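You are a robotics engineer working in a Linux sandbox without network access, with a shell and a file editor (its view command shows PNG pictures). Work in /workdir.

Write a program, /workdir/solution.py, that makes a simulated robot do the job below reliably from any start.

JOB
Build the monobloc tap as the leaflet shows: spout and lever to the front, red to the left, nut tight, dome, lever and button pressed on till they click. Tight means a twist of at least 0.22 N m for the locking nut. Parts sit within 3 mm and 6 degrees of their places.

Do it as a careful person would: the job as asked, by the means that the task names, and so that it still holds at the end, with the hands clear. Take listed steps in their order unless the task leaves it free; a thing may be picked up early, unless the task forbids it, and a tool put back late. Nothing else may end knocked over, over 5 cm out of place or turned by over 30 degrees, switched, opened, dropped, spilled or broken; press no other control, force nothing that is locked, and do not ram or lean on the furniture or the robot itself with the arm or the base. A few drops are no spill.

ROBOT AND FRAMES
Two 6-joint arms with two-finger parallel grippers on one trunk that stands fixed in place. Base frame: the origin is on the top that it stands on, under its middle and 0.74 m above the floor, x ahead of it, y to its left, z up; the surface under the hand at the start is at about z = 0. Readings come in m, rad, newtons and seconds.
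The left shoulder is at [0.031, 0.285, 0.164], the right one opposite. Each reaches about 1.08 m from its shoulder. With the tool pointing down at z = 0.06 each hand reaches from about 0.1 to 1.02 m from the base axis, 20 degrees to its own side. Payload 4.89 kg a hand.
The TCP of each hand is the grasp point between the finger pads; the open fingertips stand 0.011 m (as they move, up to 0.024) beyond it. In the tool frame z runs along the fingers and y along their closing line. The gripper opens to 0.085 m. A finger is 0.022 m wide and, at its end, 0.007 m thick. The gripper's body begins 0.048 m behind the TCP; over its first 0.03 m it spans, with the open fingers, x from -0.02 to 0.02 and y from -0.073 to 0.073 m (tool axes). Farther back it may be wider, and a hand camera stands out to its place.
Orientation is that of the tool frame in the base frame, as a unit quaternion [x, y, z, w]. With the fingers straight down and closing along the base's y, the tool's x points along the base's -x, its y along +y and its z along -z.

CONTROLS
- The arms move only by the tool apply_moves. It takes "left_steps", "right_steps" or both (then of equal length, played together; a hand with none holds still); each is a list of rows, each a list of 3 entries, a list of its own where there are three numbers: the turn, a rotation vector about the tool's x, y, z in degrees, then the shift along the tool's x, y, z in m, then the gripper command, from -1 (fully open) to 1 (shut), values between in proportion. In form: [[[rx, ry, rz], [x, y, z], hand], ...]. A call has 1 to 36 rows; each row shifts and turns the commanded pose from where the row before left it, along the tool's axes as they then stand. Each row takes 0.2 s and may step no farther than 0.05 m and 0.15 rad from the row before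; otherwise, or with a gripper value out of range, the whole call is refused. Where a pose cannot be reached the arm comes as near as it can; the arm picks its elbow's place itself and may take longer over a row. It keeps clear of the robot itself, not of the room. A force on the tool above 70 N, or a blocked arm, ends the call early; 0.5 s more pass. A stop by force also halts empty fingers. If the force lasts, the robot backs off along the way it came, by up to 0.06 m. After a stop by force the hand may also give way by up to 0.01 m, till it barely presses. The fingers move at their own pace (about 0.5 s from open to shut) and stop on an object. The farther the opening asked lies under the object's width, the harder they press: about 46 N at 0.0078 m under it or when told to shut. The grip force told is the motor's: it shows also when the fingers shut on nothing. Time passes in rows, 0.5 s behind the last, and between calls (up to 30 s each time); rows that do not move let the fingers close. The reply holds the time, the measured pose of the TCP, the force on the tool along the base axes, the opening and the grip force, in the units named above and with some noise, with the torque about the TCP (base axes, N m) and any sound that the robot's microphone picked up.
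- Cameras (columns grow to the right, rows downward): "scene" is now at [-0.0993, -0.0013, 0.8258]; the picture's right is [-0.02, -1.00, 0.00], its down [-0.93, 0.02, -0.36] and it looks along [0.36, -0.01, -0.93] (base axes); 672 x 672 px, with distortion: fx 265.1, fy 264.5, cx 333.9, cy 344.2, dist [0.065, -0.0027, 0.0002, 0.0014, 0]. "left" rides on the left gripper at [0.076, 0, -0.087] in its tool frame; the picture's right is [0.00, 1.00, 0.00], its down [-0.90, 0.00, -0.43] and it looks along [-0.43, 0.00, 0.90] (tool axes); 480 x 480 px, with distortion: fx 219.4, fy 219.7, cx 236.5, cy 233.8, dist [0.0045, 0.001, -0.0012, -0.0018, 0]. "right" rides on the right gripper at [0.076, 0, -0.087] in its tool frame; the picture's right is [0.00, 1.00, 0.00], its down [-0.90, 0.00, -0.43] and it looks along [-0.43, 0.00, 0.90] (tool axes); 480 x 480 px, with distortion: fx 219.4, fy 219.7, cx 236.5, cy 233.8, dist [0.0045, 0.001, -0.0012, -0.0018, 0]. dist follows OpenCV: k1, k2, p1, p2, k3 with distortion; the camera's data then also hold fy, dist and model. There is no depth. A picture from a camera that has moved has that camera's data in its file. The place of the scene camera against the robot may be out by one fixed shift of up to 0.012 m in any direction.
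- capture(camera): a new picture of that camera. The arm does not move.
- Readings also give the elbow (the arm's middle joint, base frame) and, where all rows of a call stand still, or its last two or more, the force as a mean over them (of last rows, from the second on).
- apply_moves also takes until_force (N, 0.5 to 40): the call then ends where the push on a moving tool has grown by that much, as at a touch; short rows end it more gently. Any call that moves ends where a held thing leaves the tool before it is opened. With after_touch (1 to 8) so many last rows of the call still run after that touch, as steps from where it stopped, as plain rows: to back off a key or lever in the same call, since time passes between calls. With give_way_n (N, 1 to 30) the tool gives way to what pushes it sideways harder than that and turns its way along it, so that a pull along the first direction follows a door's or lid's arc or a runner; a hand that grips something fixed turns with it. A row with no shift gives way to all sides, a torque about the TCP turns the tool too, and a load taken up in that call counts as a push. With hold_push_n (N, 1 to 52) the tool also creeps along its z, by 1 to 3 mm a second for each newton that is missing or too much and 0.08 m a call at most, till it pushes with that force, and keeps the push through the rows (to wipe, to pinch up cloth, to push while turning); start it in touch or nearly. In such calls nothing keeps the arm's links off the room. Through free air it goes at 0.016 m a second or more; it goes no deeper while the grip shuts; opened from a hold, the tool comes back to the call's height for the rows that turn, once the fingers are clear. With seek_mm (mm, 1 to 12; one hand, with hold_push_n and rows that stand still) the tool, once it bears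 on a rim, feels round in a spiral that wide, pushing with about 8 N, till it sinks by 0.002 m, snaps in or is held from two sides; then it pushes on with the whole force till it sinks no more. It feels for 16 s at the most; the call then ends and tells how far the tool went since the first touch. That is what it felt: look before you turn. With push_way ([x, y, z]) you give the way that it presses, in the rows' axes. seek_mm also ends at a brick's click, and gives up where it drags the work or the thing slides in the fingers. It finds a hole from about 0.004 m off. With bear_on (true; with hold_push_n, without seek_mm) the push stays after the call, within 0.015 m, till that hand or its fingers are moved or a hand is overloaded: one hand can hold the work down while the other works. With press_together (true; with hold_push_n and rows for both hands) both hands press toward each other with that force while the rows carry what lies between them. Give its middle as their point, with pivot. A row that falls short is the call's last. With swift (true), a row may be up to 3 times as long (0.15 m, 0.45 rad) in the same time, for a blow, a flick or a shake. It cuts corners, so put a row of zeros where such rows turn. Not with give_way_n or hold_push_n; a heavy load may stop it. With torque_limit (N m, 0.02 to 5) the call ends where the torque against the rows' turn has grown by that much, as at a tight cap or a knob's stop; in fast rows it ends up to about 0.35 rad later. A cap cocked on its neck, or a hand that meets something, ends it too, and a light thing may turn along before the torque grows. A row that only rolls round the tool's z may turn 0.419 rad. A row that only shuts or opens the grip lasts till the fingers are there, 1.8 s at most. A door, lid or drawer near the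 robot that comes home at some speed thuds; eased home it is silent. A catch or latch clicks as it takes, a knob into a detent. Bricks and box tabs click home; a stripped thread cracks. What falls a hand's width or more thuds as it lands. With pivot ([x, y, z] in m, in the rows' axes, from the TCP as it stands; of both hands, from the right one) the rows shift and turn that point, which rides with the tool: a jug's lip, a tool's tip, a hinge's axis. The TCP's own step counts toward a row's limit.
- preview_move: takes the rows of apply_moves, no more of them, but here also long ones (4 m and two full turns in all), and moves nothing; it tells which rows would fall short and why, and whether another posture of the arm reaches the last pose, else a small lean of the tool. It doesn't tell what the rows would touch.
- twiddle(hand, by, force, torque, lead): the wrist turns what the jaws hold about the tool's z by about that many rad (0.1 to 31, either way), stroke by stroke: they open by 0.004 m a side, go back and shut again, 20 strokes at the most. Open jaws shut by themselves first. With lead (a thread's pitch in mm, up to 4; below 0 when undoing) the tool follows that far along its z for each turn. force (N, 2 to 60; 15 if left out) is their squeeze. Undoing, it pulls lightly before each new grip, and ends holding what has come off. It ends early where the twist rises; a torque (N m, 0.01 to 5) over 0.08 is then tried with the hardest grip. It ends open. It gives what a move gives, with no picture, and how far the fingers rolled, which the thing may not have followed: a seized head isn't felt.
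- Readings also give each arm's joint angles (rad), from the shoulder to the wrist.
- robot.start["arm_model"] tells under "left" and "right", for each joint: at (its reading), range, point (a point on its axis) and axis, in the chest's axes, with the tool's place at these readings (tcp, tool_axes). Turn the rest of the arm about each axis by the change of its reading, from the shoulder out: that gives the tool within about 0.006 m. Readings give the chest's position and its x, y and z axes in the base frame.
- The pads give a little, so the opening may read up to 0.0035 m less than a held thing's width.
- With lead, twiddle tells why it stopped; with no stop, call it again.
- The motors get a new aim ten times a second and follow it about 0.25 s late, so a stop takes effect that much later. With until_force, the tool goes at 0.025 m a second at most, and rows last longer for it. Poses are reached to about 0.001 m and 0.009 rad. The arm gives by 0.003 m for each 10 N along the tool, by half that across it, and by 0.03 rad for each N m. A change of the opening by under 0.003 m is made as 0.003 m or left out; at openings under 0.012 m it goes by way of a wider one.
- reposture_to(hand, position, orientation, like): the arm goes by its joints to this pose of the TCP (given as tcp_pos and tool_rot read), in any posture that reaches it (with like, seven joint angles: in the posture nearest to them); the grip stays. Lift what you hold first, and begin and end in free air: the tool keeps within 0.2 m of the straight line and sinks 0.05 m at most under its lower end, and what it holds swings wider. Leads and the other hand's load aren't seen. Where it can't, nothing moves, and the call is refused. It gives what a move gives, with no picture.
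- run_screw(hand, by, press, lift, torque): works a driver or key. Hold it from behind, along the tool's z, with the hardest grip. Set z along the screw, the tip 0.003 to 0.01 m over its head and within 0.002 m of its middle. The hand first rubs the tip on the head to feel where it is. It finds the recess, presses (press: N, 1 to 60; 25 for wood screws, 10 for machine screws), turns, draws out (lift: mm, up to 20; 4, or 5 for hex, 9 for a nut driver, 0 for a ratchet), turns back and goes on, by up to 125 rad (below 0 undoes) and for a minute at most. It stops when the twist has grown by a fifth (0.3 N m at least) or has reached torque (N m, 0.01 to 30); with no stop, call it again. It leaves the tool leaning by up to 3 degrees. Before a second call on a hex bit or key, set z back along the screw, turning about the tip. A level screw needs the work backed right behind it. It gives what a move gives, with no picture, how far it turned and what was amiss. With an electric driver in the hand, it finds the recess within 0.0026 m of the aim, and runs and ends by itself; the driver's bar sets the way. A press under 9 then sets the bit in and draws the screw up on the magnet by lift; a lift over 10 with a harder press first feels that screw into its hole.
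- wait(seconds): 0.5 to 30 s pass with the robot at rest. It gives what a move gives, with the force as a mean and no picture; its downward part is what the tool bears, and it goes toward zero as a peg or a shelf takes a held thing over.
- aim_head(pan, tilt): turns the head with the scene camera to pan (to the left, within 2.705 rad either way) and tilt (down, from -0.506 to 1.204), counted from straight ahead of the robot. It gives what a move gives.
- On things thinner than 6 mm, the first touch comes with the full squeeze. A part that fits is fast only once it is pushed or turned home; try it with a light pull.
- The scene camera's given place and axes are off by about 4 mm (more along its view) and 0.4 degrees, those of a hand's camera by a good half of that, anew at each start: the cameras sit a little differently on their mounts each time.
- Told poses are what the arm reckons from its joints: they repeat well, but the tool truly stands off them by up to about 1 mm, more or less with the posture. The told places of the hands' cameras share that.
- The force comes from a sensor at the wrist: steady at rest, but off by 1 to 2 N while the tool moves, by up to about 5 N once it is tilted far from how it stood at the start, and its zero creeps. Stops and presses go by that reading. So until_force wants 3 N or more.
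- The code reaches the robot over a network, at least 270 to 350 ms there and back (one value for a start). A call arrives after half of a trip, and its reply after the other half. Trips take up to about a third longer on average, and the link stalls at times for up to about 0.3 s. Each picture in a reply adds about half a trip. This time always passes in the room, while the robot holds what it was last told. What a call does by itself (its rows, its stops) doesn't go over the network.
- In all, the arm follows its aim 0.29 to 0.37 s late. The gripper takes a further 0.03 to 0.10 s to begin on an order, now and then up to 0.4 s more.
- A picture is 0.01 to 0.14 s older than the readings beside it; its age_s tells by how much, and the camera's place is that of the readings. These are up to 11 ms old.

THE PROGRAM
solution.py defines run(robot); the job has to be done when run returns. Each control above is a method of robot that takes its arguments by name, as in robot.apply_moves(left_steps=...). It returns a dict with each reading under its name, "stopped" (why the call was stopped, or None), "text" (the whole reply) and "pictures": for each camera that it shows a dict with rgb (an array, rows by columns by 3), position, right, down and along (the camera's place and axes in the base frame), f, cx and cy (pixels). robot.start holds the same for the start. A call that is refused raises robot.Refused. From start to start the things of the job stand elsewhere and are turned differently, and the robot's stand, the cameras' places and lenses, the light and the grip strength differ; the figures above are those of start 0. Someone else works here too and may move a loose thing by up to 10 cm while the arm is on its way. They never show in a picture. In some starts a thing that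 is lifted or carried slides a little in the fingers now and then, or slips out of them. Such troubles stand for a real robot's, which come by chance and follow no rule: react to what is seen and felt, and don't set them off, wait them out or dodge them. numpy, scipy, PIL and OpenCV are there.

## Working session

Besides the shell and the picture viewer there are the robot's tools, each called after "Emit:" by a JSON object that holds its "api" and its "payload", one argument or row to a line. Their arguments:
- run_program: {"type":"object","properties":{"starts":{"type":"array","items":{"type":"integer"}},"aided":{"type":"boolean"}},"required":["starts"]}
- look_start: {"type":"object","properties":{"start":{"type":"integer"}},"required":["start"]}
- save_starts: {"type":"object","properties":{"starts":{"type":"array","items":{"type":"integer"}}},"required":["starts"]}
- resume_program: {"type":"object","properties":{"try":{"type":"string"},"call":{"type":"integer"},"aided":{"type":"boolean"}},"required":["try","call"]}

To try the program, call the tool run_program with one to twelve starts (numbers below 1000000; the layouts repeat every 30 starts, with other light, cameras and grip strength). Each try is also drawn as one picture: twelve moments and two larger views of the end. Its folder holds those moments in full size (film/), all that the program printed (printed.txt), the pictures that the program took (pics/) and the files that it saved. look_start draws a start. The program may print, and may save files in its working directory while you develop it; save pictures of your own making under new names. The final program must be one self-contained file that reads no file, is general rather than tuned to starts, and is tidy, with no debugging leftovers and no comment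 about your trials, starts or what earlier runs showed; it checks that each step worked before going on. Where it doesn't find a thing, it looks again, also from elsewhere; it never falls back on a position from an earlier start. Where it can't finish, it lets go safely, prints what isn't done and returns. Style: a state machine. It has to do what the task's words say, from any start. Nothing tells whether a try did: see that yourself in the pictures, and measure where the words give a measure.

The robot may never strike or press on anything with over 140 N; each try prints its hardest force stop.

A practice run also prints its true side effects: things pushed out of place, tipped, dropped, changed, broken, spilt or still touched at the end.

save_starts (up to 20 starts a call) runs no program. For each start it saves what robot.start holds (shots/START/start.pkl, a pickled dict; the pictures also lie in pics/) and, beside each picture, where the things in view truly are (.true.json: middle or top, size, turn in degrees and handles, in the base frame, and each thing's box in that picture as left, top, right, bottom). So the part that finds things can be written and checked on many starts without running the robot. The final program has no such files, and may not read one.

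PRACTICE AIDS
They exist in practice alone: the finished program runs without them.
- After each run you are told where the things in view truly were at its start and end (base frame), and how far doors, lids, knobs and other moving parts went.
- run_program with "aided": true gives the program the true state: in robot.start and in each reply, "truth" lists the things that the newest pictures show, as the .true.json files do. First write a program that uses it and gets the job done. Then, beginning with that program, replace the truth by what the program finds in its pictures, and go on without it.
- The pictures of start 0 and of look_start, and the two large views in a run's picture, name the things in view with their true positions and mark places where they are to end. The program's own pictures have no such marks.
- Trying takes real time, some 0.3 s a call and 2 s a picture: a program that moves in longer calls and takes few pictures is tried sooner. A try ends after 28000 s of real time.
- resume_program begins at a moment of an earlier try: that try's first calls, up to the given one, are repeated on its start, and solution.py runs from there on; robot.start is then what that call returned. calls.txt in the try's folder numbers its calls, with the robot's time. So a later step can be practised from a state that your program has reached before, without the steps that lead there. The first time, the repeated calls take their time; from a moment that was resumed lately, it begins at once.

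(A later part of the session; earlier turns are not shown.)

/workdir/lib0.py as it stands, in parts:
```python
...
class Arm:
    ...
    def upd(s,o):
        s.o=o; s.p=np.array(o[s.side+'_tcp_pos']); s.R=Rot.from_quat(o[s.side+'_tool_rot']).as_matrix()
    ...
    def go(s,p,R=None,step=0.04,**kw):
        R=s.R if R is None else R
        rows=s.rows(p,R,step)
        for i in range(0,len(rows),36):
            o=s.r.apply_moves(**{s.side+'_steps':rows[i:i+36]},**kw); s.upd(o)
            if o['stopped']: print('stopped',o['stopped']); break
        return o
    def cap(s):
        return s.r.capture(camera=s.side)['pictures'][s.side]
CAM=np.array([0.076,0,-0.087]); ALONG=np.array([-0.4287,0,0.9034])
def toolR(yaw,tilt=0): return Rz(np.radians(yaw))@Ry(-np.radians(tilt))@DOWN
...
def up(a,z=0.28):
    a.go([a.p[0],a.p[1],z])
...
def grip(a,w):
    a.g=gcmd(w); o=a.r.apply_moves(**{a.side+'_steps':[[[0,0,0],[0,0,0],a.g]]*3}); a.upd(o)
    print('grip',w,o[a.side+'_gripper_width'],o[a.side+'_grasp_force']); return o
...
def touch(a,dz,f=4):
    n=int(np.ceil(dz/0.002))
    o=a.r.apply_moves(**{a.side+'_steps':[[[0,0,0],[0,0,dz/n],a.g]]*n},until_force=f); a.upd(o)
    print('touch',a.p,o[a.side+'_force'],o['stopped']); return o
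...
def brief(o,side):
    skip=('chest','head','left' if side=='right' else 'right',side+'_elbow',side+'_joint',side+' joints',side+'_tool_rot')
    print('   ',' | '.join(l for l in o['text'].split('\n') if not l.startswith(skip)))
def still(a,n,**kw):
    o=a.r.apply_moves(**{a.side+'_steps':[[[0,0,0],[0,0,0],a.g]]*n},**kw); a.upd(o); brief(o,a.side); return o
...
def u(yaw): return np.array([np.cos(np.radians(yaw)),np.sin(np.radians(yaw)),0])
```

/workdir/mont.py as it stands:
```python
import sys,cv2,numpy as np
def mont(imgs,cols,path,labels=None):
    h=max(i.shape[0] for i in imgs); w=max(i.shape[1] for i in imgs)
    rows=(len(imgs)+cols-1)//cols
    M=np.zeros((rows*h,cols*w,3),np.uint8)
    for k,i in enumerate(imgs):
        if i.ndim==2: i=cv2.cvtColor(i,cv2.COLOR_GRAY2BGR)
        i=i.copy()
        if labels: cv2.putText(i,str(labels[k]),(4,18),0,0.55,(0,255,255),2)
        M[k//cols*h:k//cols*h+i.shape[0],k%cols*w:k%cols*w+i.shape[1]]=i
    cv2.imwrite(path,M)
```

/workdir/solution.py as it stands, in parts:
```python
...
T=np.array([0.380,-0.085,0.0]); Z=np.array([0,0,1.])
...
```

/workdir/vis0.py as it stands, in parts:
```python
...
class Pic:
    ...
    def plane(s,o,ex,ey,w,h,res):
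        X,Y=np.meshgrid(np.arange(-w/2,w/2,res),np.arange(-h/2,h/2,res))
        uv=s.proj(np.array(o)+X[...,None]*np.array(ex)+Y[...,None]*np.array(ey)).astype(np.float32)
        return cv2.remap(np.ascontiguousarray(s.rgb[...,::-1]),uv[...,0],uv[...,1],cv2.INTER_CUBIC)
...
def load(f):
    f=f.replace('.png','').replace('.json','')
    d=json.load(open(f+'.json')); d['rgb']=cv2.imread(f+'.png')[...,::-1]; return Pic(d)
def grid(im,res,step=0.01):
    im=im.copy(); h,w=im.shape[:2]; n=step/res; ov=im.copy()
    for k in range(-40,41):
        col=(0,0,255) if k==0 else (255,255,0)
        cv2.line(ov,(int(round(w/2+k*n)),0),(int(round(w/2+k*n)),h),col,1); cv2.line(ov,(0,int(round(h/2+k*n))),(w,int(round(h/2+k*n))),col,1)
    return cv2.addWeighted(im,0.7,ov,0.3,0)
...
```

Emit:
{"api": "resume_program", "payload": {
  "try": "011_start8",
  "call": 60,
  "aided": true
}}

```text
start 8: the program ran to its end; ended at 474 s after 192 calls; force stops 0; side effects: none; picture: runs/012_start8/film.png
truly, at the start (base frame, m): chrome base ring middle [0.204, -0.081, 0.005], turned -179.0 degrees; bearing ring middle [0.251, 0.112, 0.004], turned 93.0 degrees; bearing ring middle [0.506, 0.131, 0.004], turned 99.0 degrees; swivel spout middle [0.433, -0.277, 0.056], turned -93.0 degrees; tap cartridge middle [0.429, 0.067, 0.033], turned -31.0 degrees; locking nut middle [0.447, 0.211, 0.013], turned -94.0 degrees; chrome dome middle [0.336, 0.342, 0.018], turned 165.0 degrees; tap lever middle [0.445, -0.435, 0.018], turned 12.0 degrees; red and blue button middle [0.244, -0.274, 0.005], turned 122.0 degrees; leaflet middle [0.665, -0.061, 0.133], turned -90.0 degrees; spout rest middle [0.433, -0.277, 0.031], turned -93.0 degrees
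truly, at the end (base frame, m): chrome base ring middle [0.38, -0.085, 0.043], turned 179.0 degrees; swivel spout middle [0.303, -0.085, 0.102], turned -90.0 degrees; tap cartridge middle [0.38, -0.085, 0.133], turned -89.0 degrees; locking nut middle [0.38, -0.085, 0.134], turned -96.0 degrees; chrome dome middle [0.38, -0.085, 0.132], turned 165.0 degrees; tap lever middle [0.344, -0.085, 0.168], turned -90.0 degrees; red and blue button middle [0.244, -0.274, 0.005], turned 122.0 degrees; leaflet middle [0.665, -0.061, 0.133], turned -90.0 degrees; spout rest middle [0.433, -0.277, 0.031], turned -93.0 degrees
earing ring', [0.38, -0.085, 0.11], 100.0, 1), ('swivel spout', [0.303, -0.085, 0.102], -90.0, 1), ('tap cartridge', [0.38, -0.085, 0.133], -90.0, 0), ('locking nut', [0.38, -0.085, 0.134], -97.0, 0), ('chrome dome', [0.38, -0.085, 0.132], 165.0, 0), ('tap lever', [0.344, -0.085, 0.168], -90.0, 0)]
grip 0.043 0.0432 0.0
{'name': 'red and blue button', 'centre': [0.244, -0.274, 0.005], 'size': [0.018, 0.018, 0.009], 'yaw': 122.0, 'tilt': 0, 'foot_top_z': [0.0, 0.009]}
grip 0 0.0 38.2
touch [ 0.3802 -0.0852  0.2041] [0.6, 0.7, 0.8] stopped in row 13 (right hand): the force on the tool changed by as much as was asked; the commanded pose now lies on the row's line, as far along as the tool got
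    time_s: 444.7 | right_tcp_pos: [0.3802, -0.0852, 0.2041] | right_force: [0.6, 0.7, 0.8] | right_wrist_torque: [-0.07, 0.03, -0.01] | right_gripper_width: 0.0 | right_grasp_force: 38.9 | stopped in row 13 (right hand): the force on the tool changed by as much as was asked; the commanded pose now lies on the row's line, as far along as the tool got
   press 0.2041 [0.0, 0.5, 2.8] 0.0 {} None
   press 0.2041 [-0.6, 0.1, 5.2] 0.0 {} None
   press 0.2041 [-1.1, -0.2, 7.6] 0.0 {} None
   press 0.2041 [-1.7, -0.6, 10.2] 0.0 {} None
   press 0.204 [-2.4, -0.9, 12.7] 0.0 {} None
   press 0.204 [-2.8, -1.2, 15.5] 0.0 {} None
   press 0.204 [-3.3, -1.5, 17.7] 0.0 {} None
   press 0.204 [-3.7, -1.8, 20.3] 0.0 {} None
   press 0.204 [-4.2, -2.1, 22.9] 0.0 {} None
   press 0.204 [-4.8, -2.6, 25.3] 0.0 {} None
   press 0.204 [-5.5, -3.0, 27.9] 0.0 {} None
   press 0.204 [-6.0, -3.4, 30.5] 0.0 {} None
   press 0.204 [-6.3, -3.4, 32.6] 0.0 {} None
   press 0.204 [-6.9, -3.9, 35.2] 0.0 {} None
   press 0.204 [-7.6, -4.2, 37.5] 0.0 {} None
   press 0.2039 [-8.0, -4.7, 39.9] 0.0 {} None
   press 0.2039 [-8.5, -4.9, 42.5] 0.0 {} None
   press 0.2039 [-9.1, -5.2, 45.2] 0.0 {} None
    time_s: 467.4 | right_tcp_pos: [0.3803, -0.0852, 0.2039] | right_force: [-9.1, -5.2, 45.2] | right_wrist_torque: [-0.25, 0.26, -0.01] | right_gripper_width: 0.0 | right_grasp_force: 38.3
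grip 0.04 0.04 0.0
[('chrome base ring', [0.38, -0.085, 0.043], 179.0, 0), ('bearing ring', [0.38, -0.085, 0.052], 94.0, 0), ('bearing ring', [0.38, -0.085, 0.11], 100.0, 1), ('swivel spout', [0.303, -0.085, 0.102], -90.0, 1), ('tap cartridge', [0.38, -0.085, 0.133], -89.0, 0), ('locking nut', [0.38, -0.085, 0.134], -96.0, 0), ('chrome dome', [0.38, -0.085, 0.132], 165.0, 0), ('tap lever', [0.344, -0.085, 0.168], -90.0, 0)]
```

```bash
cd /workdir; grep -v "^{" runs/012_start8/printed.txt | sed 's/stopped in row[^|]*/STOP/; s/left_//g; s/right_//g' | cut -c1-260 | awk '/press/{printf "%s %s %s;", $2,$5,$7$8$9; next}{print}' | head -48
```

```text
grip 0.076 0.0765 0.1
grip 0 0.0505 47.6
touch [ 0.3809 -0.0849  0.1295] [0.1, 0.1, 0.5] STOP
    time_s: 138.0 | tcp_pos: [0.3809, -0.0849, 0.1295] | force: [0.1, 0.1, 0.5] | wrist_torque: [-0.04, 0.01, -0.02] | gripper_width: 0.0505 | grasp_force: 47.4 | STOP
grip 0.061 0.0612 0.2
    time_s: 140.3 | tcp_pos: [0.3809, -0.085, 0.1298] | force: [0.0, 0.0, 0.4] | mean force: [0.02, 0.0, 0.33] | wrist_torque: [-0.03, 0.0, -0.01] | gripper_width: 0.0612 | grasp_force: 0.2
[('chrome base ring', [0.38, -0.085, 0.043], 179.0, 0), ('bearing ring', [0.38, -0.085, 0.052], 94.0, 0), ('bearing ring', [0.38, -0.085, 0.11], 100.0, 1), ('swivel spout', [0.303, -0.085, 0.102], -90.0, 1)]
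grip 0.034 0.034 0.0
grip 0 0.0088 47.7
touch [ 0.3804 -0.085   0.1972] [-0.4, 0.3, -0.9] STOP
    time_s: 169.2 | tcp_pos: [0.3804, -0.085, 0.1972] | force: [-0.4, 0.3, -0.9] | wrist_torque: [0.0, -0.02, -0.04] | gripper_width: 0.0088 | grasp_force: 47.7 | STOP
grip 0.03 0.0295 0.1
[('chrome base ring', [0.38, -0.085, 0.043], 179.0, 0), ('bearing ring', [0.38, -0.085, 0.052], 94.0, 0), ('bearing ring', [0.38, -0.085, 0.11], 100.0, 1), ('swivel spout', [0.303, -0.085, 0.102], -90.0, 1), ('tap cartridge', [0.38, -0.085, 0.133], -90.0, 0)]
grip 0.058 0.0575 0.1
grip 0 0.0315 47.4
touch [ 0.3804 -0.0849  0.1655] [-0.8, -0.2, 0.4] STOP
    time_s: 203.6 | tcp_pos: [0.3804, -0.0849, 0.1655] | force: [-0.8, -0.2, 0.4] | wrist_torque: [0.03, 0.05, -0.01] | gripper_width: 0.0315 | grasp_force: 47.7 | STOP
    time_s: 282.2 | tcp_pos: [0.3797, -0.0855, 0.1608] | force: [0.1, -0.1, 0.0] | mean force: [-0.08, -0.02, 0.01] | wrist_torque: [-0.01, 0.02, -0.03] | gripper_width: 0.048 | grasp_force: 0.2 | fingers rolled: 18.221 | strokes: 8 | stopped: the twist at the
[('chrome base ring', [0.38, -0.085, 0.043], 179.0, 0), ('bearing ring', [0.38, -0.085, 0.052], 94.0, 0), ('bearing ring', [0.38, -0.085, 0.11], 100.0, 1), ('swivel spout', [0.303, -0.085, 0.102], -90.0, 1), ('tap cartridge', [0.38, -0.085, 0.133], -89.0, 0), 
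grip 0.078 0.078 0.0
grip 0 0.0527 47.6
touch [ 0.3807 -0.0848  0.1438] [-0.4, -0.2, 1.5] STOP
    time_s: 321.2 | tcp_pos: [0.3807, -0.0848, 0.1438] | force: [-0.4, -0.2, 1.5] | wrist_torque: [0.0, 0.01, -0.01] | gripper_width: 0.0527 | grasp_force: 48.0 | STOP
0.1438 3.1] {}None;0.1437 5.5] {}None;0.1437 7.4] {}None;0.1436 10.2] {}None;0.1436 11.9] {}None;0.1435 14.4] {}None;0.1429 14.7] {'heard':'snap'}None;0.1429 17.3] {}None;0.1429 19.8] {}None;0.1428 21.3] {}None;0.1427 21.3] {}None;0.1415 21.8] {}None;0.1407 22.4] {}None;0.1392 22.3] {}None;0.1387 22.3] {}None;0.137 22.3] {}None;0.1365 22.4] {}None;0.1352 22.3] {}None;0.1351 22.3] {}None;0.1337 22.1] {}None;    time_s: 346.4 | tcp_pos: [0.3818, -0.085, 0.1337] | force: [-3.3, 3.8, 22.1] | wrist_torque: [0.13, 0.07, -0.03] | gripper_width: 0.0527 | grasp_force: 48.0
grip 0.075 0.0755 0.1
[('chrome base ring', [0.38, -0.085, 0.043], 179.0, 0), ('bearing ring', [0.38, -0.085, 0.052], 94.0, 0), ('bearing ring', [0.38, -0.085, 0.11], 100.0, 1), ('swivel spout', [0.303, -0.085, 0.102], -90.0, 1), ('tap cartridge', [0.38, -0.085, 0.133], -89.0, 0), 
grip 0.065 0.0648 0.1
grip 0 0.0395 47.5
touch [ 0.3808 -0.0847  0.1823] [0.2, 1.1, 0.8] STOP
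    time_s: 387.9 | tcp_pos: [0.3808, -0.0847, 0.1823] | force: [0.2, 1.1, 0.8] | wrist_torque: [-0.16, 0.01, -0.02] | gripper_width: 0.0395 | grasp_force: 48.3 | STOP
0.1823 2.8] {}None;0.1822 5.5] {}None;0.1822 5.5] {}None;0.1822 7.9] {}None;0.1821 10.3] {}None;0.1821 13.0] {}None;0.1821 15.2] {}None;0.182 17.6] {}None;0.1809 18.1] {'heard':'snap'}None;0.1809 20.6] {}None;0.1809 23.1] {}None;0.1809 25.6] {}None;0.1808 28.0] {}None;0.1807 30.3] {}None;0.1806 31.8] {}None;0.1801 32.8] {}None;0.1787 32.9] {}None;0.1778 32.4] {}None;0.1767 32.3] {}None;0.1759 32.9] {}None;    time_s: 412.9 | tcp_pos: [0.3817, -0.0848, 0.1759] | force: [-5.3, -3.9, 32.9] | wrist_torque: [-0.33, 0.05, -0.01] | gripper_width: 0.0395 | grasp_force: 48.4
grip 0.06 0.0605 0.1
[('chrome base ring', [0.38, -0.085, 0.043], 179.0, 0), ('bearing ring', [0.38, -0.085, 0.052], 94.0, 0), ('bearing ring', [0.38, -0.085, 0.11], 100.0, 1), ('swivel spout', [0.303, -0.085, 0.102], -90.0, 1), ('tap cartridge', [0.38, -0.085, 0.133], -90.0, 0), 
grip 0.043 0.0432 0.0
grip 0 0.0 38.2
touch [ 0.3802 -0.0852  0.2041] [0.6, 0.7, 0.8] STOP
    time_s: 444.7 | tcp_pos: [0.3802, -0.0852, 0.2041] | force: [0.6, 0.7, 0.8] | wrist_torque: [-0.07, 0.03, -0.01] | gripper_width: 0.0 | grasp_force: 38.9 | STOP
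0.2041 2.8] {}None;0.2041 5.2] {}None;0.2041 7.6] {}None;0.2041 10.2] {}None;0.204 12.7] {}None;0.204 15.5] {}None;0.204 17.7] {}None;0.204 20.3] {}None;0.204 22.9] {}None;0.204 25.3] {}None;0.204 27.9] {}None;0.204 30.5] {}None;0.204 32.6] {}None;0.204 35.2] {}None;0.204 37.5] {}None;0.2039 39.9] {}None;0.2039 42.5] {}None;0.2039 45.2] {}None;    time_s: 467.4 | tcp_pos: [0.3803, -0.0852, 0.2039] | force: [-9.1, -5.2, 45.2] | wrist_torque: [-0.25, 0.26, -0.01] | gripper_width: 0.0 | grasp_force: 38.3
grip 0.04 0.04 0.0
[('chrome base ring', [0.38, -0.085, 0.043], 179.0, 0), ('bearing ring', [0.38, -0.085, 0.052], 94.0, 0), ('bearing ring', [0.38, -0.085, 0.11], 100.0, 1), ('swivel spout', [0.303, -0.085, 0.102], -90.0, 1), ('tap cartridge', [0.38, -0.085, 0.133], -89.0, 0), 
```

```bash
cd /workdir
mkdir -p src; cat lib0.py > solution.py; cat >> solution.py <<'E'
def run(robot):
    a=Arm(robot,'right'); b=Arm(robot,'left')
    rng=np.random.default_rng(0); D=[]
    # pictures of the left hand by the right camera
    P=np.array([0.42,0.14,0.36])
    Rv=np.column_stack([[-1,0,0],[0,0,1],[0,1,0]]).astype(float)
    b.go([0.42,0.25,0.3],toolR(0)); grip(a,0)
    a.go(np.array([0.42,0.02,0.36])-Rv@CAM,Rv); a.go(np.array([0.42,0.02,0.36])-Rv@CAM,Rv)
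    S=[]
    for yw,w in ((0,0.085),(90,0.085),(90,0.05),(90,0.02),(-90,0.05)):
        b.go([0.42,0.25,0.3],toolR(yw)); grip(b,w); S.append((a.cap(),b.p.copy(),b.R.copy(),w))
    pickle.dump(S,open('hand.pkl','wb'))
    b.go([0.35,0.55,0.4],toolR(0)); a.go([0.42,-0.2,0.3],toolR(0)); grip(a,0.085)
    for k in range(14):
        R0=Rot.from_rotvec(np.r_[rng.normal(size=2)*0.45*(k>3),0]).as_matrix()@toolR(rng.uniform(-120,120))
        a.go([0.44,-0.3,0.3],toolR(0)); a.go([0.44,-0.3,0.3],R0)
        for j in range(22):
            p=np.array([0.06,-0.42,rng.uniform(0.02,0.25)])+rng.uniform(0,0.15)*u(rng.uniform(-30,90)) if j<16 else np.array([rng.uniform(-0.05,0.1),rng.uniform(-0.1,0.35),rng.uniform(0.02,0.3)])
            mid=np.array([0.44,max(-0.3,p[1]*0.5),p[2]])
            rows=[[[0,0,0],list(a.R.T@(mid-a.p)),-1],[[0,0,0],list(a.R.T@(p-mid)),-1]]
            o=robot.preview_move(right_steps=rows)
            D.append((a.p.copy(),a.R.copy(),mid,p,o['text'],a.o['right_joint angles'],a.o['left_joint angles']))
    pickle.dump(D,open('prev.pkl','wb'))
E
```

```text
(no output)
```

Emit:
{"api": "run_program", "payload": {
  "starts": [8],
  "aided": true
}}

```text
start 8: the program ran to its end; ended at 232 s after 358 calls; force stops 0; side effects: none; picture: runs/013_start8/film.png
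truly, at the start (base frame, m): chrome base ring middle [0.204, -0.081, 0.005], turned -179.0 degrees; bearing ring middle [0.251, 0.112, 0.004], turned 93.0 degrees; bearing ring middle [0.506, 0.131, 0.004], turned 99.0 degrees; swivel spout middle [0.433, -0.277, 0.056], turned -93.0 degrees; tap cartridge middle [0.429, 0.067, 0.033], turned -31.0 degrees; locking nut middle [0.447, 0.211, 0.013], turned -94.0 degrees; chrome dome middle [0.336, 0.342, 0.018], turned 165.0 degrees; tap lever middle [0.445, -0.435, 0.018], turned 12.0 degrees; red and blue button middle [0.244, -0.274, 0.005], turned 122.0 degrees; leaflet middle [0.665, -0.061, 0.133], turned -90.0 degrees; spout rest middle [0.433, -0.277, 0.031], turned -93.0 degrees
truly, at the end (base frame, m): chrome base ring middle [0.204, -0.081, 0.005], turned -179.0 degrees; bearing ring middle [0.251, 0.112, 0.004], turned 93.0 degrees; bearing ring middle [0.506, 0.131, 0.004], turned 99.0 degrees; swivel spout middle [0.433, -0.277, 0.056], turned -93.0 degrees; tap cartridge middle [0.429, 0.067, 0.033], turned -31.0 degrees; locking nut middle [0.447, 0.211, 0.013], turned -94.0 degrees; chrome dome middle [0.336, 0.342, 0.018], turned 165.0 degrees; tap lever middle [0.445, -0.435, 0.018], turned 12.0 degrees; red and blue button middle [0.244, -0.274, 0.005], turned 122.0 degrees; spout rest middle [0.433, -0.277, 0.031], turned -93.0 degrees; leaflet middle [0.665, -0.061, 0.133], turned -90.0 degrees; mixer tap carton middle [0.655, -0.515, 0.035], turned -93.0 degrees
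grip 0 0.0 38.4
grip 0.085 0.0853 0.1
grip 0.085 0.0853 0.1
grip 0.05 0.0505 0.2
grip 0.02 0.0205 0.1
grip 0.05 0.0505 0.0
grip 0.085 0.0853 0.1
```

```bash
cd /workdir; R=$(ls -d runs/*_start8 | tail -1); python3 -c "
from vis0 import *
S=pickle.load(open('$R/hand.pkl','rb'))
ims=[grid(Pic(s[0]).plane(s[1]+[0,0,0.09],[1,0,0],[0,0,-1],0.24,0.28,0.0005),0.0005) for s in S[:4]]
mont(ims,4,'v/a.png')
D=pickle.load(open('$R/prev.pkl','rb'))
import collections,re
print(collections.Counter(re.sub(r'[-\d.]+','#',d[4])[:90] for d in D).most_common(12))
"
```

```text
[("right hand would fall short: row # (row #: the arm would meet the robot's body; short by #", 247), ('right hand would fall short: row # (row #: the arm would meet the other arm; short by # m ', 40), ('every row is in reach', 16), ("right hand would fall short: row # (row #: the arm can't take that pose from this posture;", 3), ('right hand would fall short: row # (row #: joint # at its end (# is at the shoulder); shor', 2)]
```

View /workdir/v/a.png

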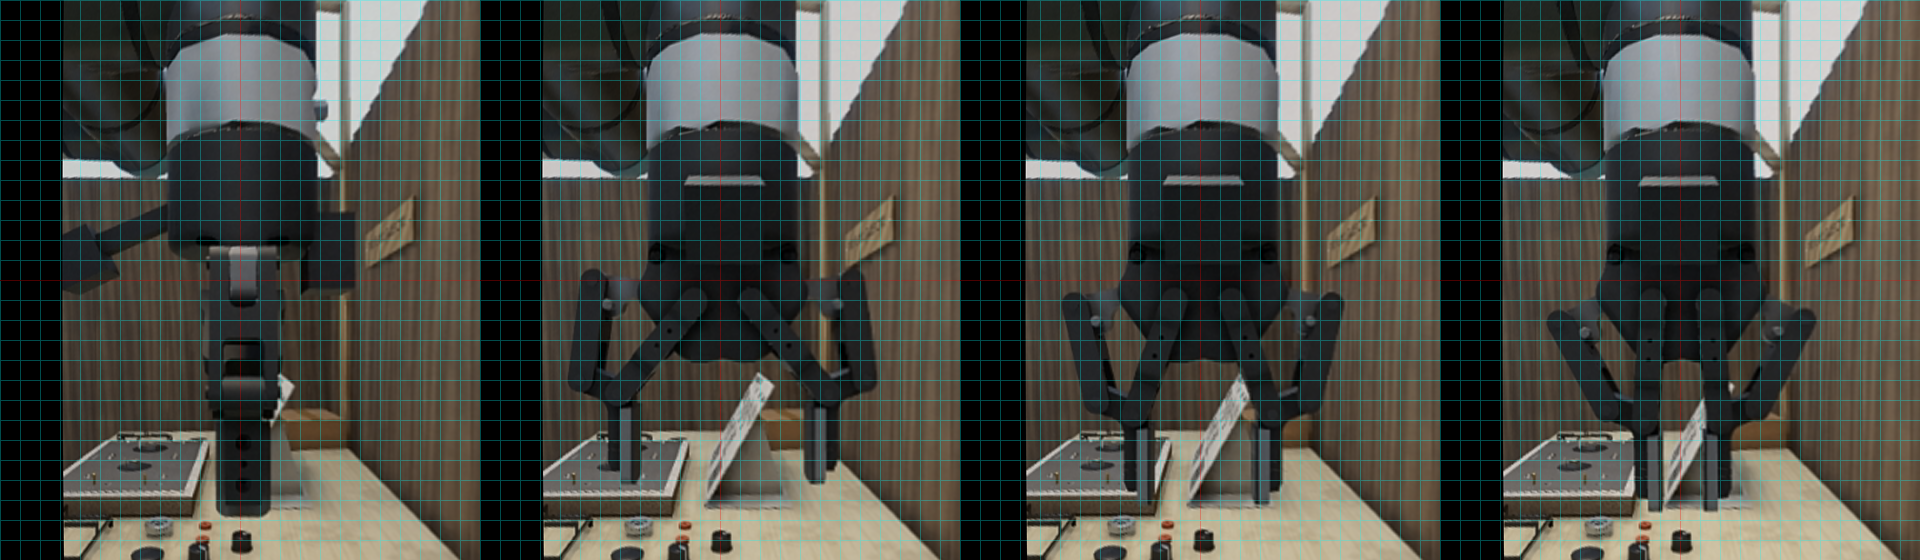

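```bash
cd /workdir
cat > kin0.py <<'E'
import numpy as np
UP=np.array([0,0,1.])
def fk_frames(q):
    q1,q2,q4,q5,q6,q7=q
    u=np.array([np.cos(q1),-np.sin(q1),0]); n=np.array([np.sin(q1),np.cos(q1),0])
    a=lambda t: np.sin(t)*u+np.cos(t)*UP
    S=np.array([0.06,0.42,0.164]); E=S+0.425*a(q2); W1=E+0.392*a(q2+q4); W2=W1-0.134*n; t=q2+q4-q5; d=a(t+np.pi/2); W3=W2+0.1*d
    z=-np.cos(q6)*n-np.sin(q6)*a(t); x=-d*np.cos(q7)+np.cross(z,d)*np.sin(q7)
    return dict(u=u,n=n,S=S,E=E,W1=W1,W2=W2,W3=W3,d=d,p=W3+0.242*z,R=np.column_stack([x,np.cross(z,x),z]),a2=a(q2),a3=a(q2+q4))
def ik(p,R):
    z=R[:,2]; W3=p-0.242*z; v=W3-[0.06,0.42,0.164]
    q1=np.arctan2(-v[1],v[0])-np.arcsin(min(1,0.134/np.hypot(v[0],v[1])))
    u=np.array([np.cos(q1),-np.sin(q1),0]); n=np.array([np.sin(q1),np.cos(q1),0])
    q6=np.arccos(-z@n); t=np.arctan2(-z@u,-z[2]); d=np.cos(t)*u-np.sin(t)*UP
    w=v-0.1*d; r,h=w@u,w[2]; c=(r*r+h*h-0.425**2-0.392**2)/(2*0.425*0.392); q4=np.arccos(np.clip(c,-1,1))
    q2=np.arctan2(r,h)-np.arctan2(0.392*np.sin(q4),0.425+0.392*np.cos(q4))
    q7=np.arctan2(R[:,0]@np.cross(z,d),-R[:,0]@d)
    return np.array([q1,q2,q4,q2+q4-t,q6,q7])
def caps(q):
    f=fk_frames(q); S,E,W1,W2,W3,n,d,p,R=[f[k] for k in 'S E W1 W2 W3 n d p R'.split()]; z=R[:,2]
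    return dict(base=(S-0.164*UP,S-0.1*UP,0.075),sh=(S-0.1*UP,S+0.02*UP,0.06),hous=(S-0.038*n,S-0.158*n,0.06),upper=(S-0.138*n,S-0.138*n+0.4*f['a2'],0.05),
      elbow=(E-0.027*n,E-0.147*n,0.055),fore=(E-0.007*n+0.01*f['a3'],W1-0.007*n,0.038),w1=(W1+0.013*n,W1-0.127*n,0.04),w2=(W2-0.01*d,W2+0.11*d,0.04),w2b=(W3-0.02*z,W3+0.06*z,0.04),
      body=(W3+0.06*z,p-0.105*z,0.04),cam=(p+R@[0.08,0,-0.1],p+R@[0.08,0,-0.1],0.02),link=(p+R@[0,0.055,-0.08],p+R@[0,-0.055,-0.08],0.02),link2=(p+R@[0,0.055,-0.04],p+R@[0,-0.055,-0.04],0.02),tips=(p+R@[0,0.045,0],p+R@[0,-0.045,0],0.012))
def sd(A,B):
    t=np.linspace(0,1,25)[:,None]; P=A[0]+t*(A[1]-A[0]); e=B[1]-B[0]
    s=np.clip((P-B[0])@e/(e@e+1e-12),0,1); return np.linalg.norm(P-B[0]-s[:,None]*e,axis=1).min()-A[2]-B[2]
E
python3 -c "
from kin0 import *
import pickle,re
D=pickle.load(open('runs/013_start8/prev.pkl','rb')); M=np.diag([1,-1,1.])
err=[np.abs(ik(M@d[0],M@d[1]@M)-np.delete(d[5],2)).max() for d in D[::22]]; print(np.round(err,3))
import collections; res=collections.defaultdict(list)
for p0,R,mid,p,t,q,ql in D:
    m=re.search(r'\(row (\d): (.*?); short by ([\d.]+) m',t)
    if not m or m.group(1)=='1': continue
    e=(p-mid)/np.linalg.norm(p-mid); P=p-float(m.group(3))*e
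    C=caps(ik(M@P,M@R@M)); O=caps(np.delete(ql,2)); O={k:(M@v[0],M@v[1],v[2]) for k,v in O.items()}
    if 'body' in m.group(2):
        L=[(sd(C[a],C[b]),a,b) for a in ('w1','w2','w2b','body','cam','link','link2','tips') for b in ('base','sh','hous','upper')]+[(sd(C[a],C['fore']),a,'fore') for a in ('body','cam','link')]
        mast=(np.array([0,0,0.]),np.array([-0.1,0,0.83]),0.03); L+=[(sd(C[a],mast),a,'mast') for a in C]
    elif 'other' in m.group(2): L=[(sd(C[a],O[b]),a,'o_'+b) for a in C for b in O]
    else: print(t[:150],ik(M@P,M@R@M).round(2)); continue
    d,a,b=min(L); res[a,b].append(d)
for k,v in res.items(): print(k,len(v),np.round(np.percentile(v,[0,25,50,75,100]),3))
"
```

```text
[0.002 0.003 0.001 0.002 0.002 0.002 0.001 0.001 0.003 0.002 0.    0.001
 0.002 0.001]
right hand would fall short: row 2 (row 2: joint 6 at its end (1 is at the shoulder); short by 0.091 m and 0.0 rad; no clear posture reaches the last  [ 1.14 -0.17  2.26  2.09  1.57  3.07]
right hand would fall short: row 2 (row 2: joint 6 at its end (1 is at the shoulder); short by 0.08 m and 0.017 rad; another posture of the arm reache [ 1.15 -0.08  2.01  1.93  1.57  3.07]
right hand would fall short: row 2 (row 2: the arm can't take that pose from this posture; short by 0.274 m and 0.0 rad; no clear posture reaches the  [-0.71 -1.37  2.65  1.56  0.92 -0.01]
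right hand would fall short: row 2 (row 2: the arm can't take that pose from this posture; short by 0.246 m and 0.0 rad; no clear posture reaches the  [-0.65 -1.46  2.54  1.39  0.94  0.06]
right hand would fall short: row 2 (row 2: the arm can't take that pose from this posture; short by 0.121 m and 0.0 rad; no clear posture reaches the  [-0.38 -1.34  2.47  1.51  1.71 -1.72]
('w1', 'sh') 35 [0.038 0.039 0.039 0.04  0.044]
('link2', 'hous') 38 [0.013 0.025 0.028 0.031 0.035]
('elbow', 'mast') 15 [-0.018  0.     0.015  0.024  0.043]
('tips', 'hous') 42 [0.017 0.024 0.025 0.027 0.034]
('link', 'hous') 17 [0.011 0.021 0.024 0.027 0.036]
('cam', 'o_hous') 1 [0.008 0.008 0.008 0.008 0.008]
('link2', 'mast') 12 [-0.024 -0.012 -0.007  0.005  0.02 ]
('link2', 'o_hous') 2 [0.004 0.006 0.007 0.009 0.01 ]
('w2', 'o_elbow') 1 [0.041 0.041 0.041 0.041 0.041]
('w2', 'o_upper') 10 [-0.005  0.003  0.029  0.053  0.056]
('body', 'o_upper') 1 [0.012 0.012 0.012 0.012 0.012]
('cam', 'hous') 30 [0.008 0.017 0.023 0.026 0.033]
('cam', 'mast') 5 [-0.022 -0.019 -0.017 -0.015 -0.003]
('link', 'o_upper') 4 [0.    0.01  0.02  0.031 0.041]
('cam', 'o_upper') 9 [-0.001  0.002  0.025  0.027  0.038]
('w2', 'upper') 19 [0.036 0.038 0.039 0.041 0.043]
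('tips', 'sh') 6 [0.015 0.019 0.025 0.026 0.027]
('link2', 'sh') 3 [0.017 0.018 0.019 0.023 0.027]
('w2b', 'o_hous') 2 [0.025 0.025 0.025 0.025 0.025]
('w2', 'mast') 10 [-0.032 -0.028 -0.014 -0.011 -0.002]
('tips', 'base') 2 [0.024 0.024 0.024 0.024 0.025]
('link2', 'base') 1 [0.026 0.026 0.026 0.026 0.026]
('w2b', 'o_upper') 4 [0.003 0.004 0.004 0.008 0.017]
('link', 'o_hous') 2 [0.008 0.009 0.01  0.011 0.011]
('link2', 'o_upper') 2 [0.002 0.002 0.002 0.002 0.003]
('w2b', 'mast') 3 [-0.035 -0.024 -0.013 -0.011 -0.009]
('tips', 'o_hous') 1 [0.02 0.02 0.02 0.02 0.02]
('upper', 'mast') 2 [0.043 0.043 0.044 0.044 0.045]
('w2', 'hous') 7 [0.039 0.041 0.043 0.043 0.044]
('w2b', 'o_elbow') 1 [0.06 0.06 0.06 0.06 0.06]
```

```bash
cd /workdir
python3 -c "
from kin0 import *
import pickle,re
from scipy.optimize import least_squares
D=pickle.load(open('runs/013_start8/prev.pkl','rb')); M=np.diag([1,-1,1.]); CC=[]
for p0,R,mid,p,t,q,ql in D:
    m=re.search(r'\(row (\d): (.*?); short by ([\d.]+) m',t)
    if not m or m.group(1)=='1' or 'body' not in m.group(2): continue
    e=(p-mid)/np.linalg.norm(p-mid); P=p-float(m.group(3))*e
    C=caps(ik(M@P,M@R@M))
    if min(sd(C[a],C[b]) for a in ('w1','w2','w2b','body','cam','link','link2','tips') for b in ('base','sh','hous','upper'))>0.046: CC.append(C)
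f=lambda x:[min(sd(C[a],(np.array([x[0],0,0]),np.array([x[1],0,0.83]),x[2]))-(0.027 if a in('cam','link','link2','tips') else 0.04) for a in C) for C in CC]
r=least_squares(f,[-0.03,-0.1,0.03],loss='soft_l1',f_scale=0.005); print(len(CC),r.x,np.round(r.fun,3))
"
cat lib0.py > solution.py; cat >> solution.py <<'E'
T=np.array([0.380,-0.085,0.0]); Z=np.array([0,0,1.])
class C(Arm):
    def init(s): s.cp=s.p.copy(); s.cR=s.R.copy()
    def cgo(s,p,R,step=0.04,extra=0):
        s.p,s.R=s.cp,s.cR; rows=s.rows(p,R,step)+[[[0,0,0],[0,0,0],s.g]]*extra
        o=s.r.apply_moves(**{s.side+'_steps':rows}); s.upd(o); s.cp=np.array(p,float); s.cR=R
    def err(s,p,R,tag): print(tag,((s.p-p)*1000).round(1),(Rot.from_matrix(s.R@R.T).as_rotvec()*1000).round(0))
def run(robot):
    a=C(robot,'right'); b=Arm(robot,'left'); a.init(); b.go([0.35,0.55,0.4],toolR(0))
    rng=np.random.default_rng(1)
    for k in range(6):
        p=np.array([0.38,-0.15,0.24])+rng.uniform(-1,1,3)*[0.08,0.15,0.04]; R=toolR(rng.uniform(-60,60))
        a.cgo(p,R); a.err(p,R,'move')
        a.upd(robot.wait(seconds=0.7)); a.err(p,R,' wait')
        for j in range(3):
            a.cgo(a.cp+(p-a.p),R@a.R.T@a.cR); a.err(p,R,'  corr')
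        for j in range(1):
            p=p-Z*0.03; a.cgo(a.cp-Z*0.03,a.cR,step=0.005); a.err(p,R,'  down')
    a.go([0.251,0.112,0.25],toolR(0)); grip(a,0.075); a.go([0.251,0.112,0.05]); a.go([0.251,0.112,0.0215],toolR(0),step=0.01); grip(a,0); up(a,0.18)
    for off in ([0,0],[0.0007,0],[0.0015,0],[0,0.0025],[-0.003,-0.002]):
        p=T+np.r_[off,0.159]; a.go(p+Z*0.01,toolR(0)); a.go(p,toolR(0)); a.go(p,toolR(0)); print('off',off,((a.p-T)*1000).round(1))
        o=touch(a,0.02,4); brief(o,'right')
        if o['stopped']:
            still(a,3,hold_push_n=8,seek_mm=5); brief(touch(a,0.02,5),'right')
        up(a,0.17)
    a.go(T+Z*0.159,toolR(0));a.go(T+Z*0.159,toolR(0)); still(a,3,hold_push_n=6,seek_mm=5)
E
```

```text
38 [ 0.02770129 -0.22751307  0.0005586 ] [-0.005  0.006  0.008 -0.008 -0.002  0.007 -0.007  0.    -0.001  0.003
 -0.003  0.003  0.007 -0.007 -0.007 -0.004 -0.009 -0.004  0.009  0.002
 -0.002 -0.006  0.006  0.004  0.014  0.011  0.001 -0.012 -0.013 -0.015
  0.008  0.011 -0.001  0.005  0.004 -0.017  0.001 -0.   ]
```

Emit:
{"api": "run_program", "payload": {
  "starts": [8],
  "aided": true
}}

```text
start 8: the program ran to its end; ended at 163 s after 79 calls; force stops 0; side effects: mx bearing0 is still touched; picture: runs/014_start8/film.png
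truly, at the start (base frame, m): chrome base ring middle [0.204, -0.081, 0.005], turned -179.0 degrees; bearing ring middle [0.251, 0.112, 0.004], turned 93.0 degrees; bearing ring middle [0.506, 0.131, 0.004], turned 99.0 degrees; swivel spout middle [0.433, -0.277, 0.056], turned -93.0 degrees; tap cartridge middle [0.429, 0.067, 0.033], turned -31.0 degrees; locking nut middle [0.447, 0.211, 0.013], turned -94.0 degrees; chrome dome middle [0.336, 0.342, 0.018], turned 165.0 degrees; tap lever middle [0.445, -0.435, 0.018], turned 12.0 degrees; red and blue button middle [0.244, -0.274, 0.005], turned 122.0 degrees; leaflet middle [0.665, -0.061, 0.133], turned -90.0 degrees; spout rest middle [0.433, -0.277, 0.031], turned -93.0 degrees
truly, at the end (base frame, m): chrome base ring middle [0.204, -0.081, 0.005], turned -179.0 degrees; bearing ring middle [0.379, -0.085, 0.128], turned 96.0 degrees; bearing ring middle [0.506, 0.131, 0.004], turned 99.0 degrees; swivel spout middle [0.433, -0.277, 0.056], turned -93.0 degrees; tap cartridge middle [0.429, 0.067, 0.033], turned -31.0 degrees; locking nut middle [0.447, 0.211, 0.013], turned -94.0 degrees; chrome dome middle [0.336, 0.342, 0.018], turned 165.0 degrees; tap lever middle [0.445, -0.435, 0.018], turned 12.0 degrees; red and blue button middle [0.244, -0.274, 0.005], turned 122.0 degrees; spout rest middle [0.433, -0.277, 0.031], turned -93.0 degrees; leaflet middle [0.665, -0.061, 0.133], turned -90.0 degrees
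 tool changed by as much as was asked; the commanded pose now lies on the row's line, as far along as the tool got
    time_s: 137.9 | right_tcp_pos: [0.3809, -0.085, 0.091] | right_force: [-0.3, 0.4, 0.9] | right_wrist_torque: [-0.03, -0.05, -0.01] | right_gripper_width: 0.0508 | right_grasp_force: 46.7 | stopped in row 3 (right hand): the force on the tool changed by as much as was asked; the commanded pose now lies on the row's line, as far along as the tool got
off [-0.003, -0.002] [ -2.5  -1.8 158.8]
touch [ 0.3773 -0.0876  0.1517] [0.1, 0.4, 0.6] stopped in row 6 (right hand): the force on the tool changed by as much as was asked; the commanded pose now lies on the row's line, as far along as the tool got
    time_s: 145.1 | right_tcp_pos: [0.3773, -0.0876, 0.1517] | right_force: [0.1, 0.4, 0.6] | right_wrist_torque: [-0.02, -0.01, -0.02] | right_gripper_width: 0.0508 | right_grasp_force: 47.2 | stopped in row 6 (right hand): the force on the tool changed by as much as was asked; the commanded pose now lies on the row's line, as far along as the tool got
    time_s: 152.0 | right_tcp_pos: [0.3793, -0.0848, 0.1452] | right_force: [-1.0, -0.1, 0.0] | right_mean force: [1.76, 0.39, 6.57] | right_wrist_torque: [-0.06, 0.02, -0.01] | right_gripper_width: 0.0508 | right_grasp_force: 47.2 | the right tool went since the first touch: [0.0022, 0.0024, -0.0065] | stopped in row 3 (right hand): it sank and bears again, or is held from two sides; the commanded pose is now the measured one
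touch [ 0.3793 -0.0848  0.1452] [-0.4, 0.1, 0.7] stopped in row 3 (right hand): the force on the tool changed by as much as was asked; the commanded pose now lies on the row's line, as far along as the tool got
    time_s: 153.4 | right_tcp_pos: [0.3793, -0.0848, 0.1452] | right_force: [-0.4, 0.1, 0.7] | right_wrist_torque: [-0.02, -0.03, -0.01] | right_gripper_width: 0.0508 | right_grasp_force: 47.4 | stopped in row 3 (right hand): the force on the tool changed by as much as was asked; the commanded pose now lies on the row's line, as far along as the tool got
    time_s: 163.2 | right_tcp_pos: [0.3799, -0.0852, 0.1452] | right_force: [0.8, 1.7, 1.0] | right_mean force: [-0.21, -0.23, 4.54] | right_wrist_torque: [-0.07, 0.0, -0.02] | right_gripper_width: 0.0508 | right_grasp_force: 47.3 | the right tool went since the first touch: [-0.0001, 0.0, 0.0] | stopped in row 3 (right hand): it sank and bears again, or is held from two sides; the commanded pose is now the measured one
```

```bash
cd /workdir; R=$(ls -d runs/*_start8 | tail -1); grep -v "^touch" $R/printed.txt | sed 's/stopped in row \([0-9]*\) (right hand): the force on the tool changed[^|]*/STOP\1/; s/left_//g; s/right_//g; s/| gripper_width.*grasp_force: [0-9.]*//' | cut -c1-400 | awk '/^move/{printf "\n"} /^move|^ wait|^  corr|^  down/{gsub(/ +/," "); printf "%s", $0; next}{print}'
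```

```text
move [-0.6 0.8 -0. ] [ 0. -4. 1.] wait [-0.3 0.5 0.1] [ 4. -4. 0.] corr [ 0.4 -0.4 -0.3] [-4. 4. -2.] corr [-0.3 0.4 -0.1] [ 2. -4. 1.] corr [-0.2 0.1 -0.2] [ 1. -2. 1.] down [-0.2 -0.5 -0.2] [0. 0. 1.]
move [-0.5 -0.2 -0.2] [-0. -4. -2.] wait [-0.4 0. -0.2] [-2. -4. -0.] corr [-0.3 0. -0.3] [-1. 6. -0.] corr [ 0.5 -0.1 -0.6] [-2. -4. -0.] corr [-0.3 0.1 0.4] [ 8. -5. -0.] down [-0.2 0.3 1.1] [ 6. -5. -0.]
move [-0.3 0.3 -0.4] [ 2. -2. 0.] wait [-0.2 0.5 -0.4] [-2. -2. -2.] corr [-0.2 0.5 -0.4] [-2. -2. -2.] corr [-0.6 -0.5 0.5] [-2. -2. -2.] corr [ 0.4 -0.3 0.1] [6. 6. 6.] down [0.6 0. 0.1] [6. 6. 6.]
move [-0.5 0.9 -0.9] [-6. 0. -3.] wait [-0.2 0.7 -0.8] [-2. 0. -1.] corr [-0.1 -0.5 0.3] [-2. 0. -1.] corr [0. 0.8 0.2] [ 8. 2. -1.] corr [-0.3 -0.1 0.4] [-2. 0. -1.] down [-0.2 -0. 0.1] [-2. 0. -1.]
move [-0.2 1.2 -0.5] [-0. -2. -3.] wait [-0.2 1.2 -0.6] [-4. -1. -3.] corr [-0.6 -0.7 0.7] [ 6. -1. -3.] corr [ 0.7 0.2 -0.4] [-4. -1. 5.] corr [-0.3 0.4 -0.2] [ 6. -1. -3.] down [-0.3 0.5 0.3] [ 6. -1. -3.]
move [-0.9 1.1 0.1] [ 4. -3. 2.] wait [-1. 1.2 -0. ] [ 2. -4. 1.] corr [ 0. -0.3 -0.2] [-6. 6. 1.] corr [ 0. -0.4 0.5] [ 5. -4. 1.] corr [-0.2 -0.2 -0.3] [-5. 4. -1.] down [ 0.3 -0.3 -0.4] [-5. 4. -1.]grip 0.075 0.0752 0.1
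grip 0 0.0508 47.2
off [0, 0] [ -0.6   0.5 159.4]
    time_s: 82.4 | tcp_pos: [0.3801, -0.0846, 0.1391] | force: [0.2, 0.2, -0.2] | wrist_torque: [-0.03, 0.02, 0.0] 
off [0.0007, 0] [  0.8  -0.9 158.9]
    time_s: 89.6 | tcp_pos: [0.3803, -0.0853, 0.1493] | force: [-1.2, 1.5, -0.3] | wrist_torque: [0.0, -0.1, -0.01]  | STOP7
    time_s: 98.2 | tcp_pos: [0.3798, -0.0848, 0.0913] | force: [-0.2, -0.7, 0.3] | mean force: [-1.45, 1.34, 3.28] | wrist_torque: [-0.02, 0.0, -0.02]  | the right tool went since the first touch: [-0.0007, 0.0001, 0.0001] | stopped in row 3 (right hand): it sank and bears again, or is held from two sides; the commanded pose is now the measured one
    time_s: 99.7 | tcp_pos: [0.3798, -0.0849, 0.0912] | force: [-0.1, 0.1, 0.5] | wrist_torque: [-0.04, 0.01, -0.02]  | STOP3
off [0.0015, 0] [  1.9   0.8 158.7]
    time_s: 107.2 | tcp_pos: [0.3809, -0.0848, 0.1489] | force: [-0.5, 0.1, 0.3] | wrist_torque: [-0.02, -0.08, -0.01]  | STOP8
    time_s: 120.2 | tcp_pos: [0.3802, -0.0846, 0.0915] | force: [-7.4, -3.0, 3.5] | mean force: [-4.83, -1.16, 2.25] | wrist_torque: [-0.1, 0.18, 0.01] 
    time_s: 121.6 | tcp_pos: [0.3803, -0.0848, 0.0912] | force: [-3.9, -0.2, 0.7] | wrist_torque: [-0.05, 0.02, 0.0]  | STOP3
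off [0, 0.0025] [1.000e-01 2.300e+00 1.591e+02]
    time_s: 128.9 | tcp_pos: [0.3804, -0.083, 0.1522] | force: [-0.2, 0.2, -0.1] | wrist_torque: [-0.06, -0.02, -0.01]  | STOP6
    time_s: 136.4 | tcp_pos: [0.3809, -0.085, 0.091] | force: [0.1, 0.6, 0.6] | mean force: [-0.4, -0.48, 2.37] | wrist_torque: [-0.07, -0.01, -0.01]  | the right tool went since the first touch: [0.0005, -0.0015, -0.06] | stopped in row 3 (right hand): it sank and bears again, or is held from two sides; the commanded pose is now the measured one
    time_s: 137.9 | tcp_pos: [0.3809, -0.085, 0.091] | force: [-0.3, 0.4, 0.9] | wrist_torque: [-0.03, -0.05, -0.01]  | STOP3
off [-0.003, -0.002] [ -2.5  -1.8 158.8]
    time_s: 145.1 | tcp_pos: [0.3773, -0.0876, 0.1517] | force: [0.1, 0.4, 0.6] | wrist_torque: [-0.02, -0.01, -0.02]  | STOP6
    time_s: 152.0 | tcp_pos: [0.3793, -0.0848, 0.1452] | force: [-1.0, -0.1, 0.0] | mean force: [1.76, 0.39, 6.57] | wrist_torque: [-0.06, 0.02, -0.01]  | the right tool went since the first touch: [0.0022, 0.0024, -0.0065] | stopped in row 3 (right hand): it sank and bears again, or is held from two sides; the commanded pose is now the measured one
    time_s: 153.4 | tcp_pos: [0.3793, -0.0848, 0.1452] | force: [-0.4, 0.1, 0.7] | wrist_torque: [-0.02, -0.03, -0.01]  | STOP3
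    time_s: 163.2 | tcp_pos: [0.3799, -0.0852, 0.1452] | force: [0.8, 1.7, 1.0] | mean force: [-0.21, -0.23, 4.54] | wrist_torque: [-0.07, 0.0, -0.02]  | the right tool went since the first touch: [-0.0001, 0.0, 0.0] | stopped in row 3 (right hand): it sank and bears again, or is held from two sides; the commanded pose is now the measured one
```

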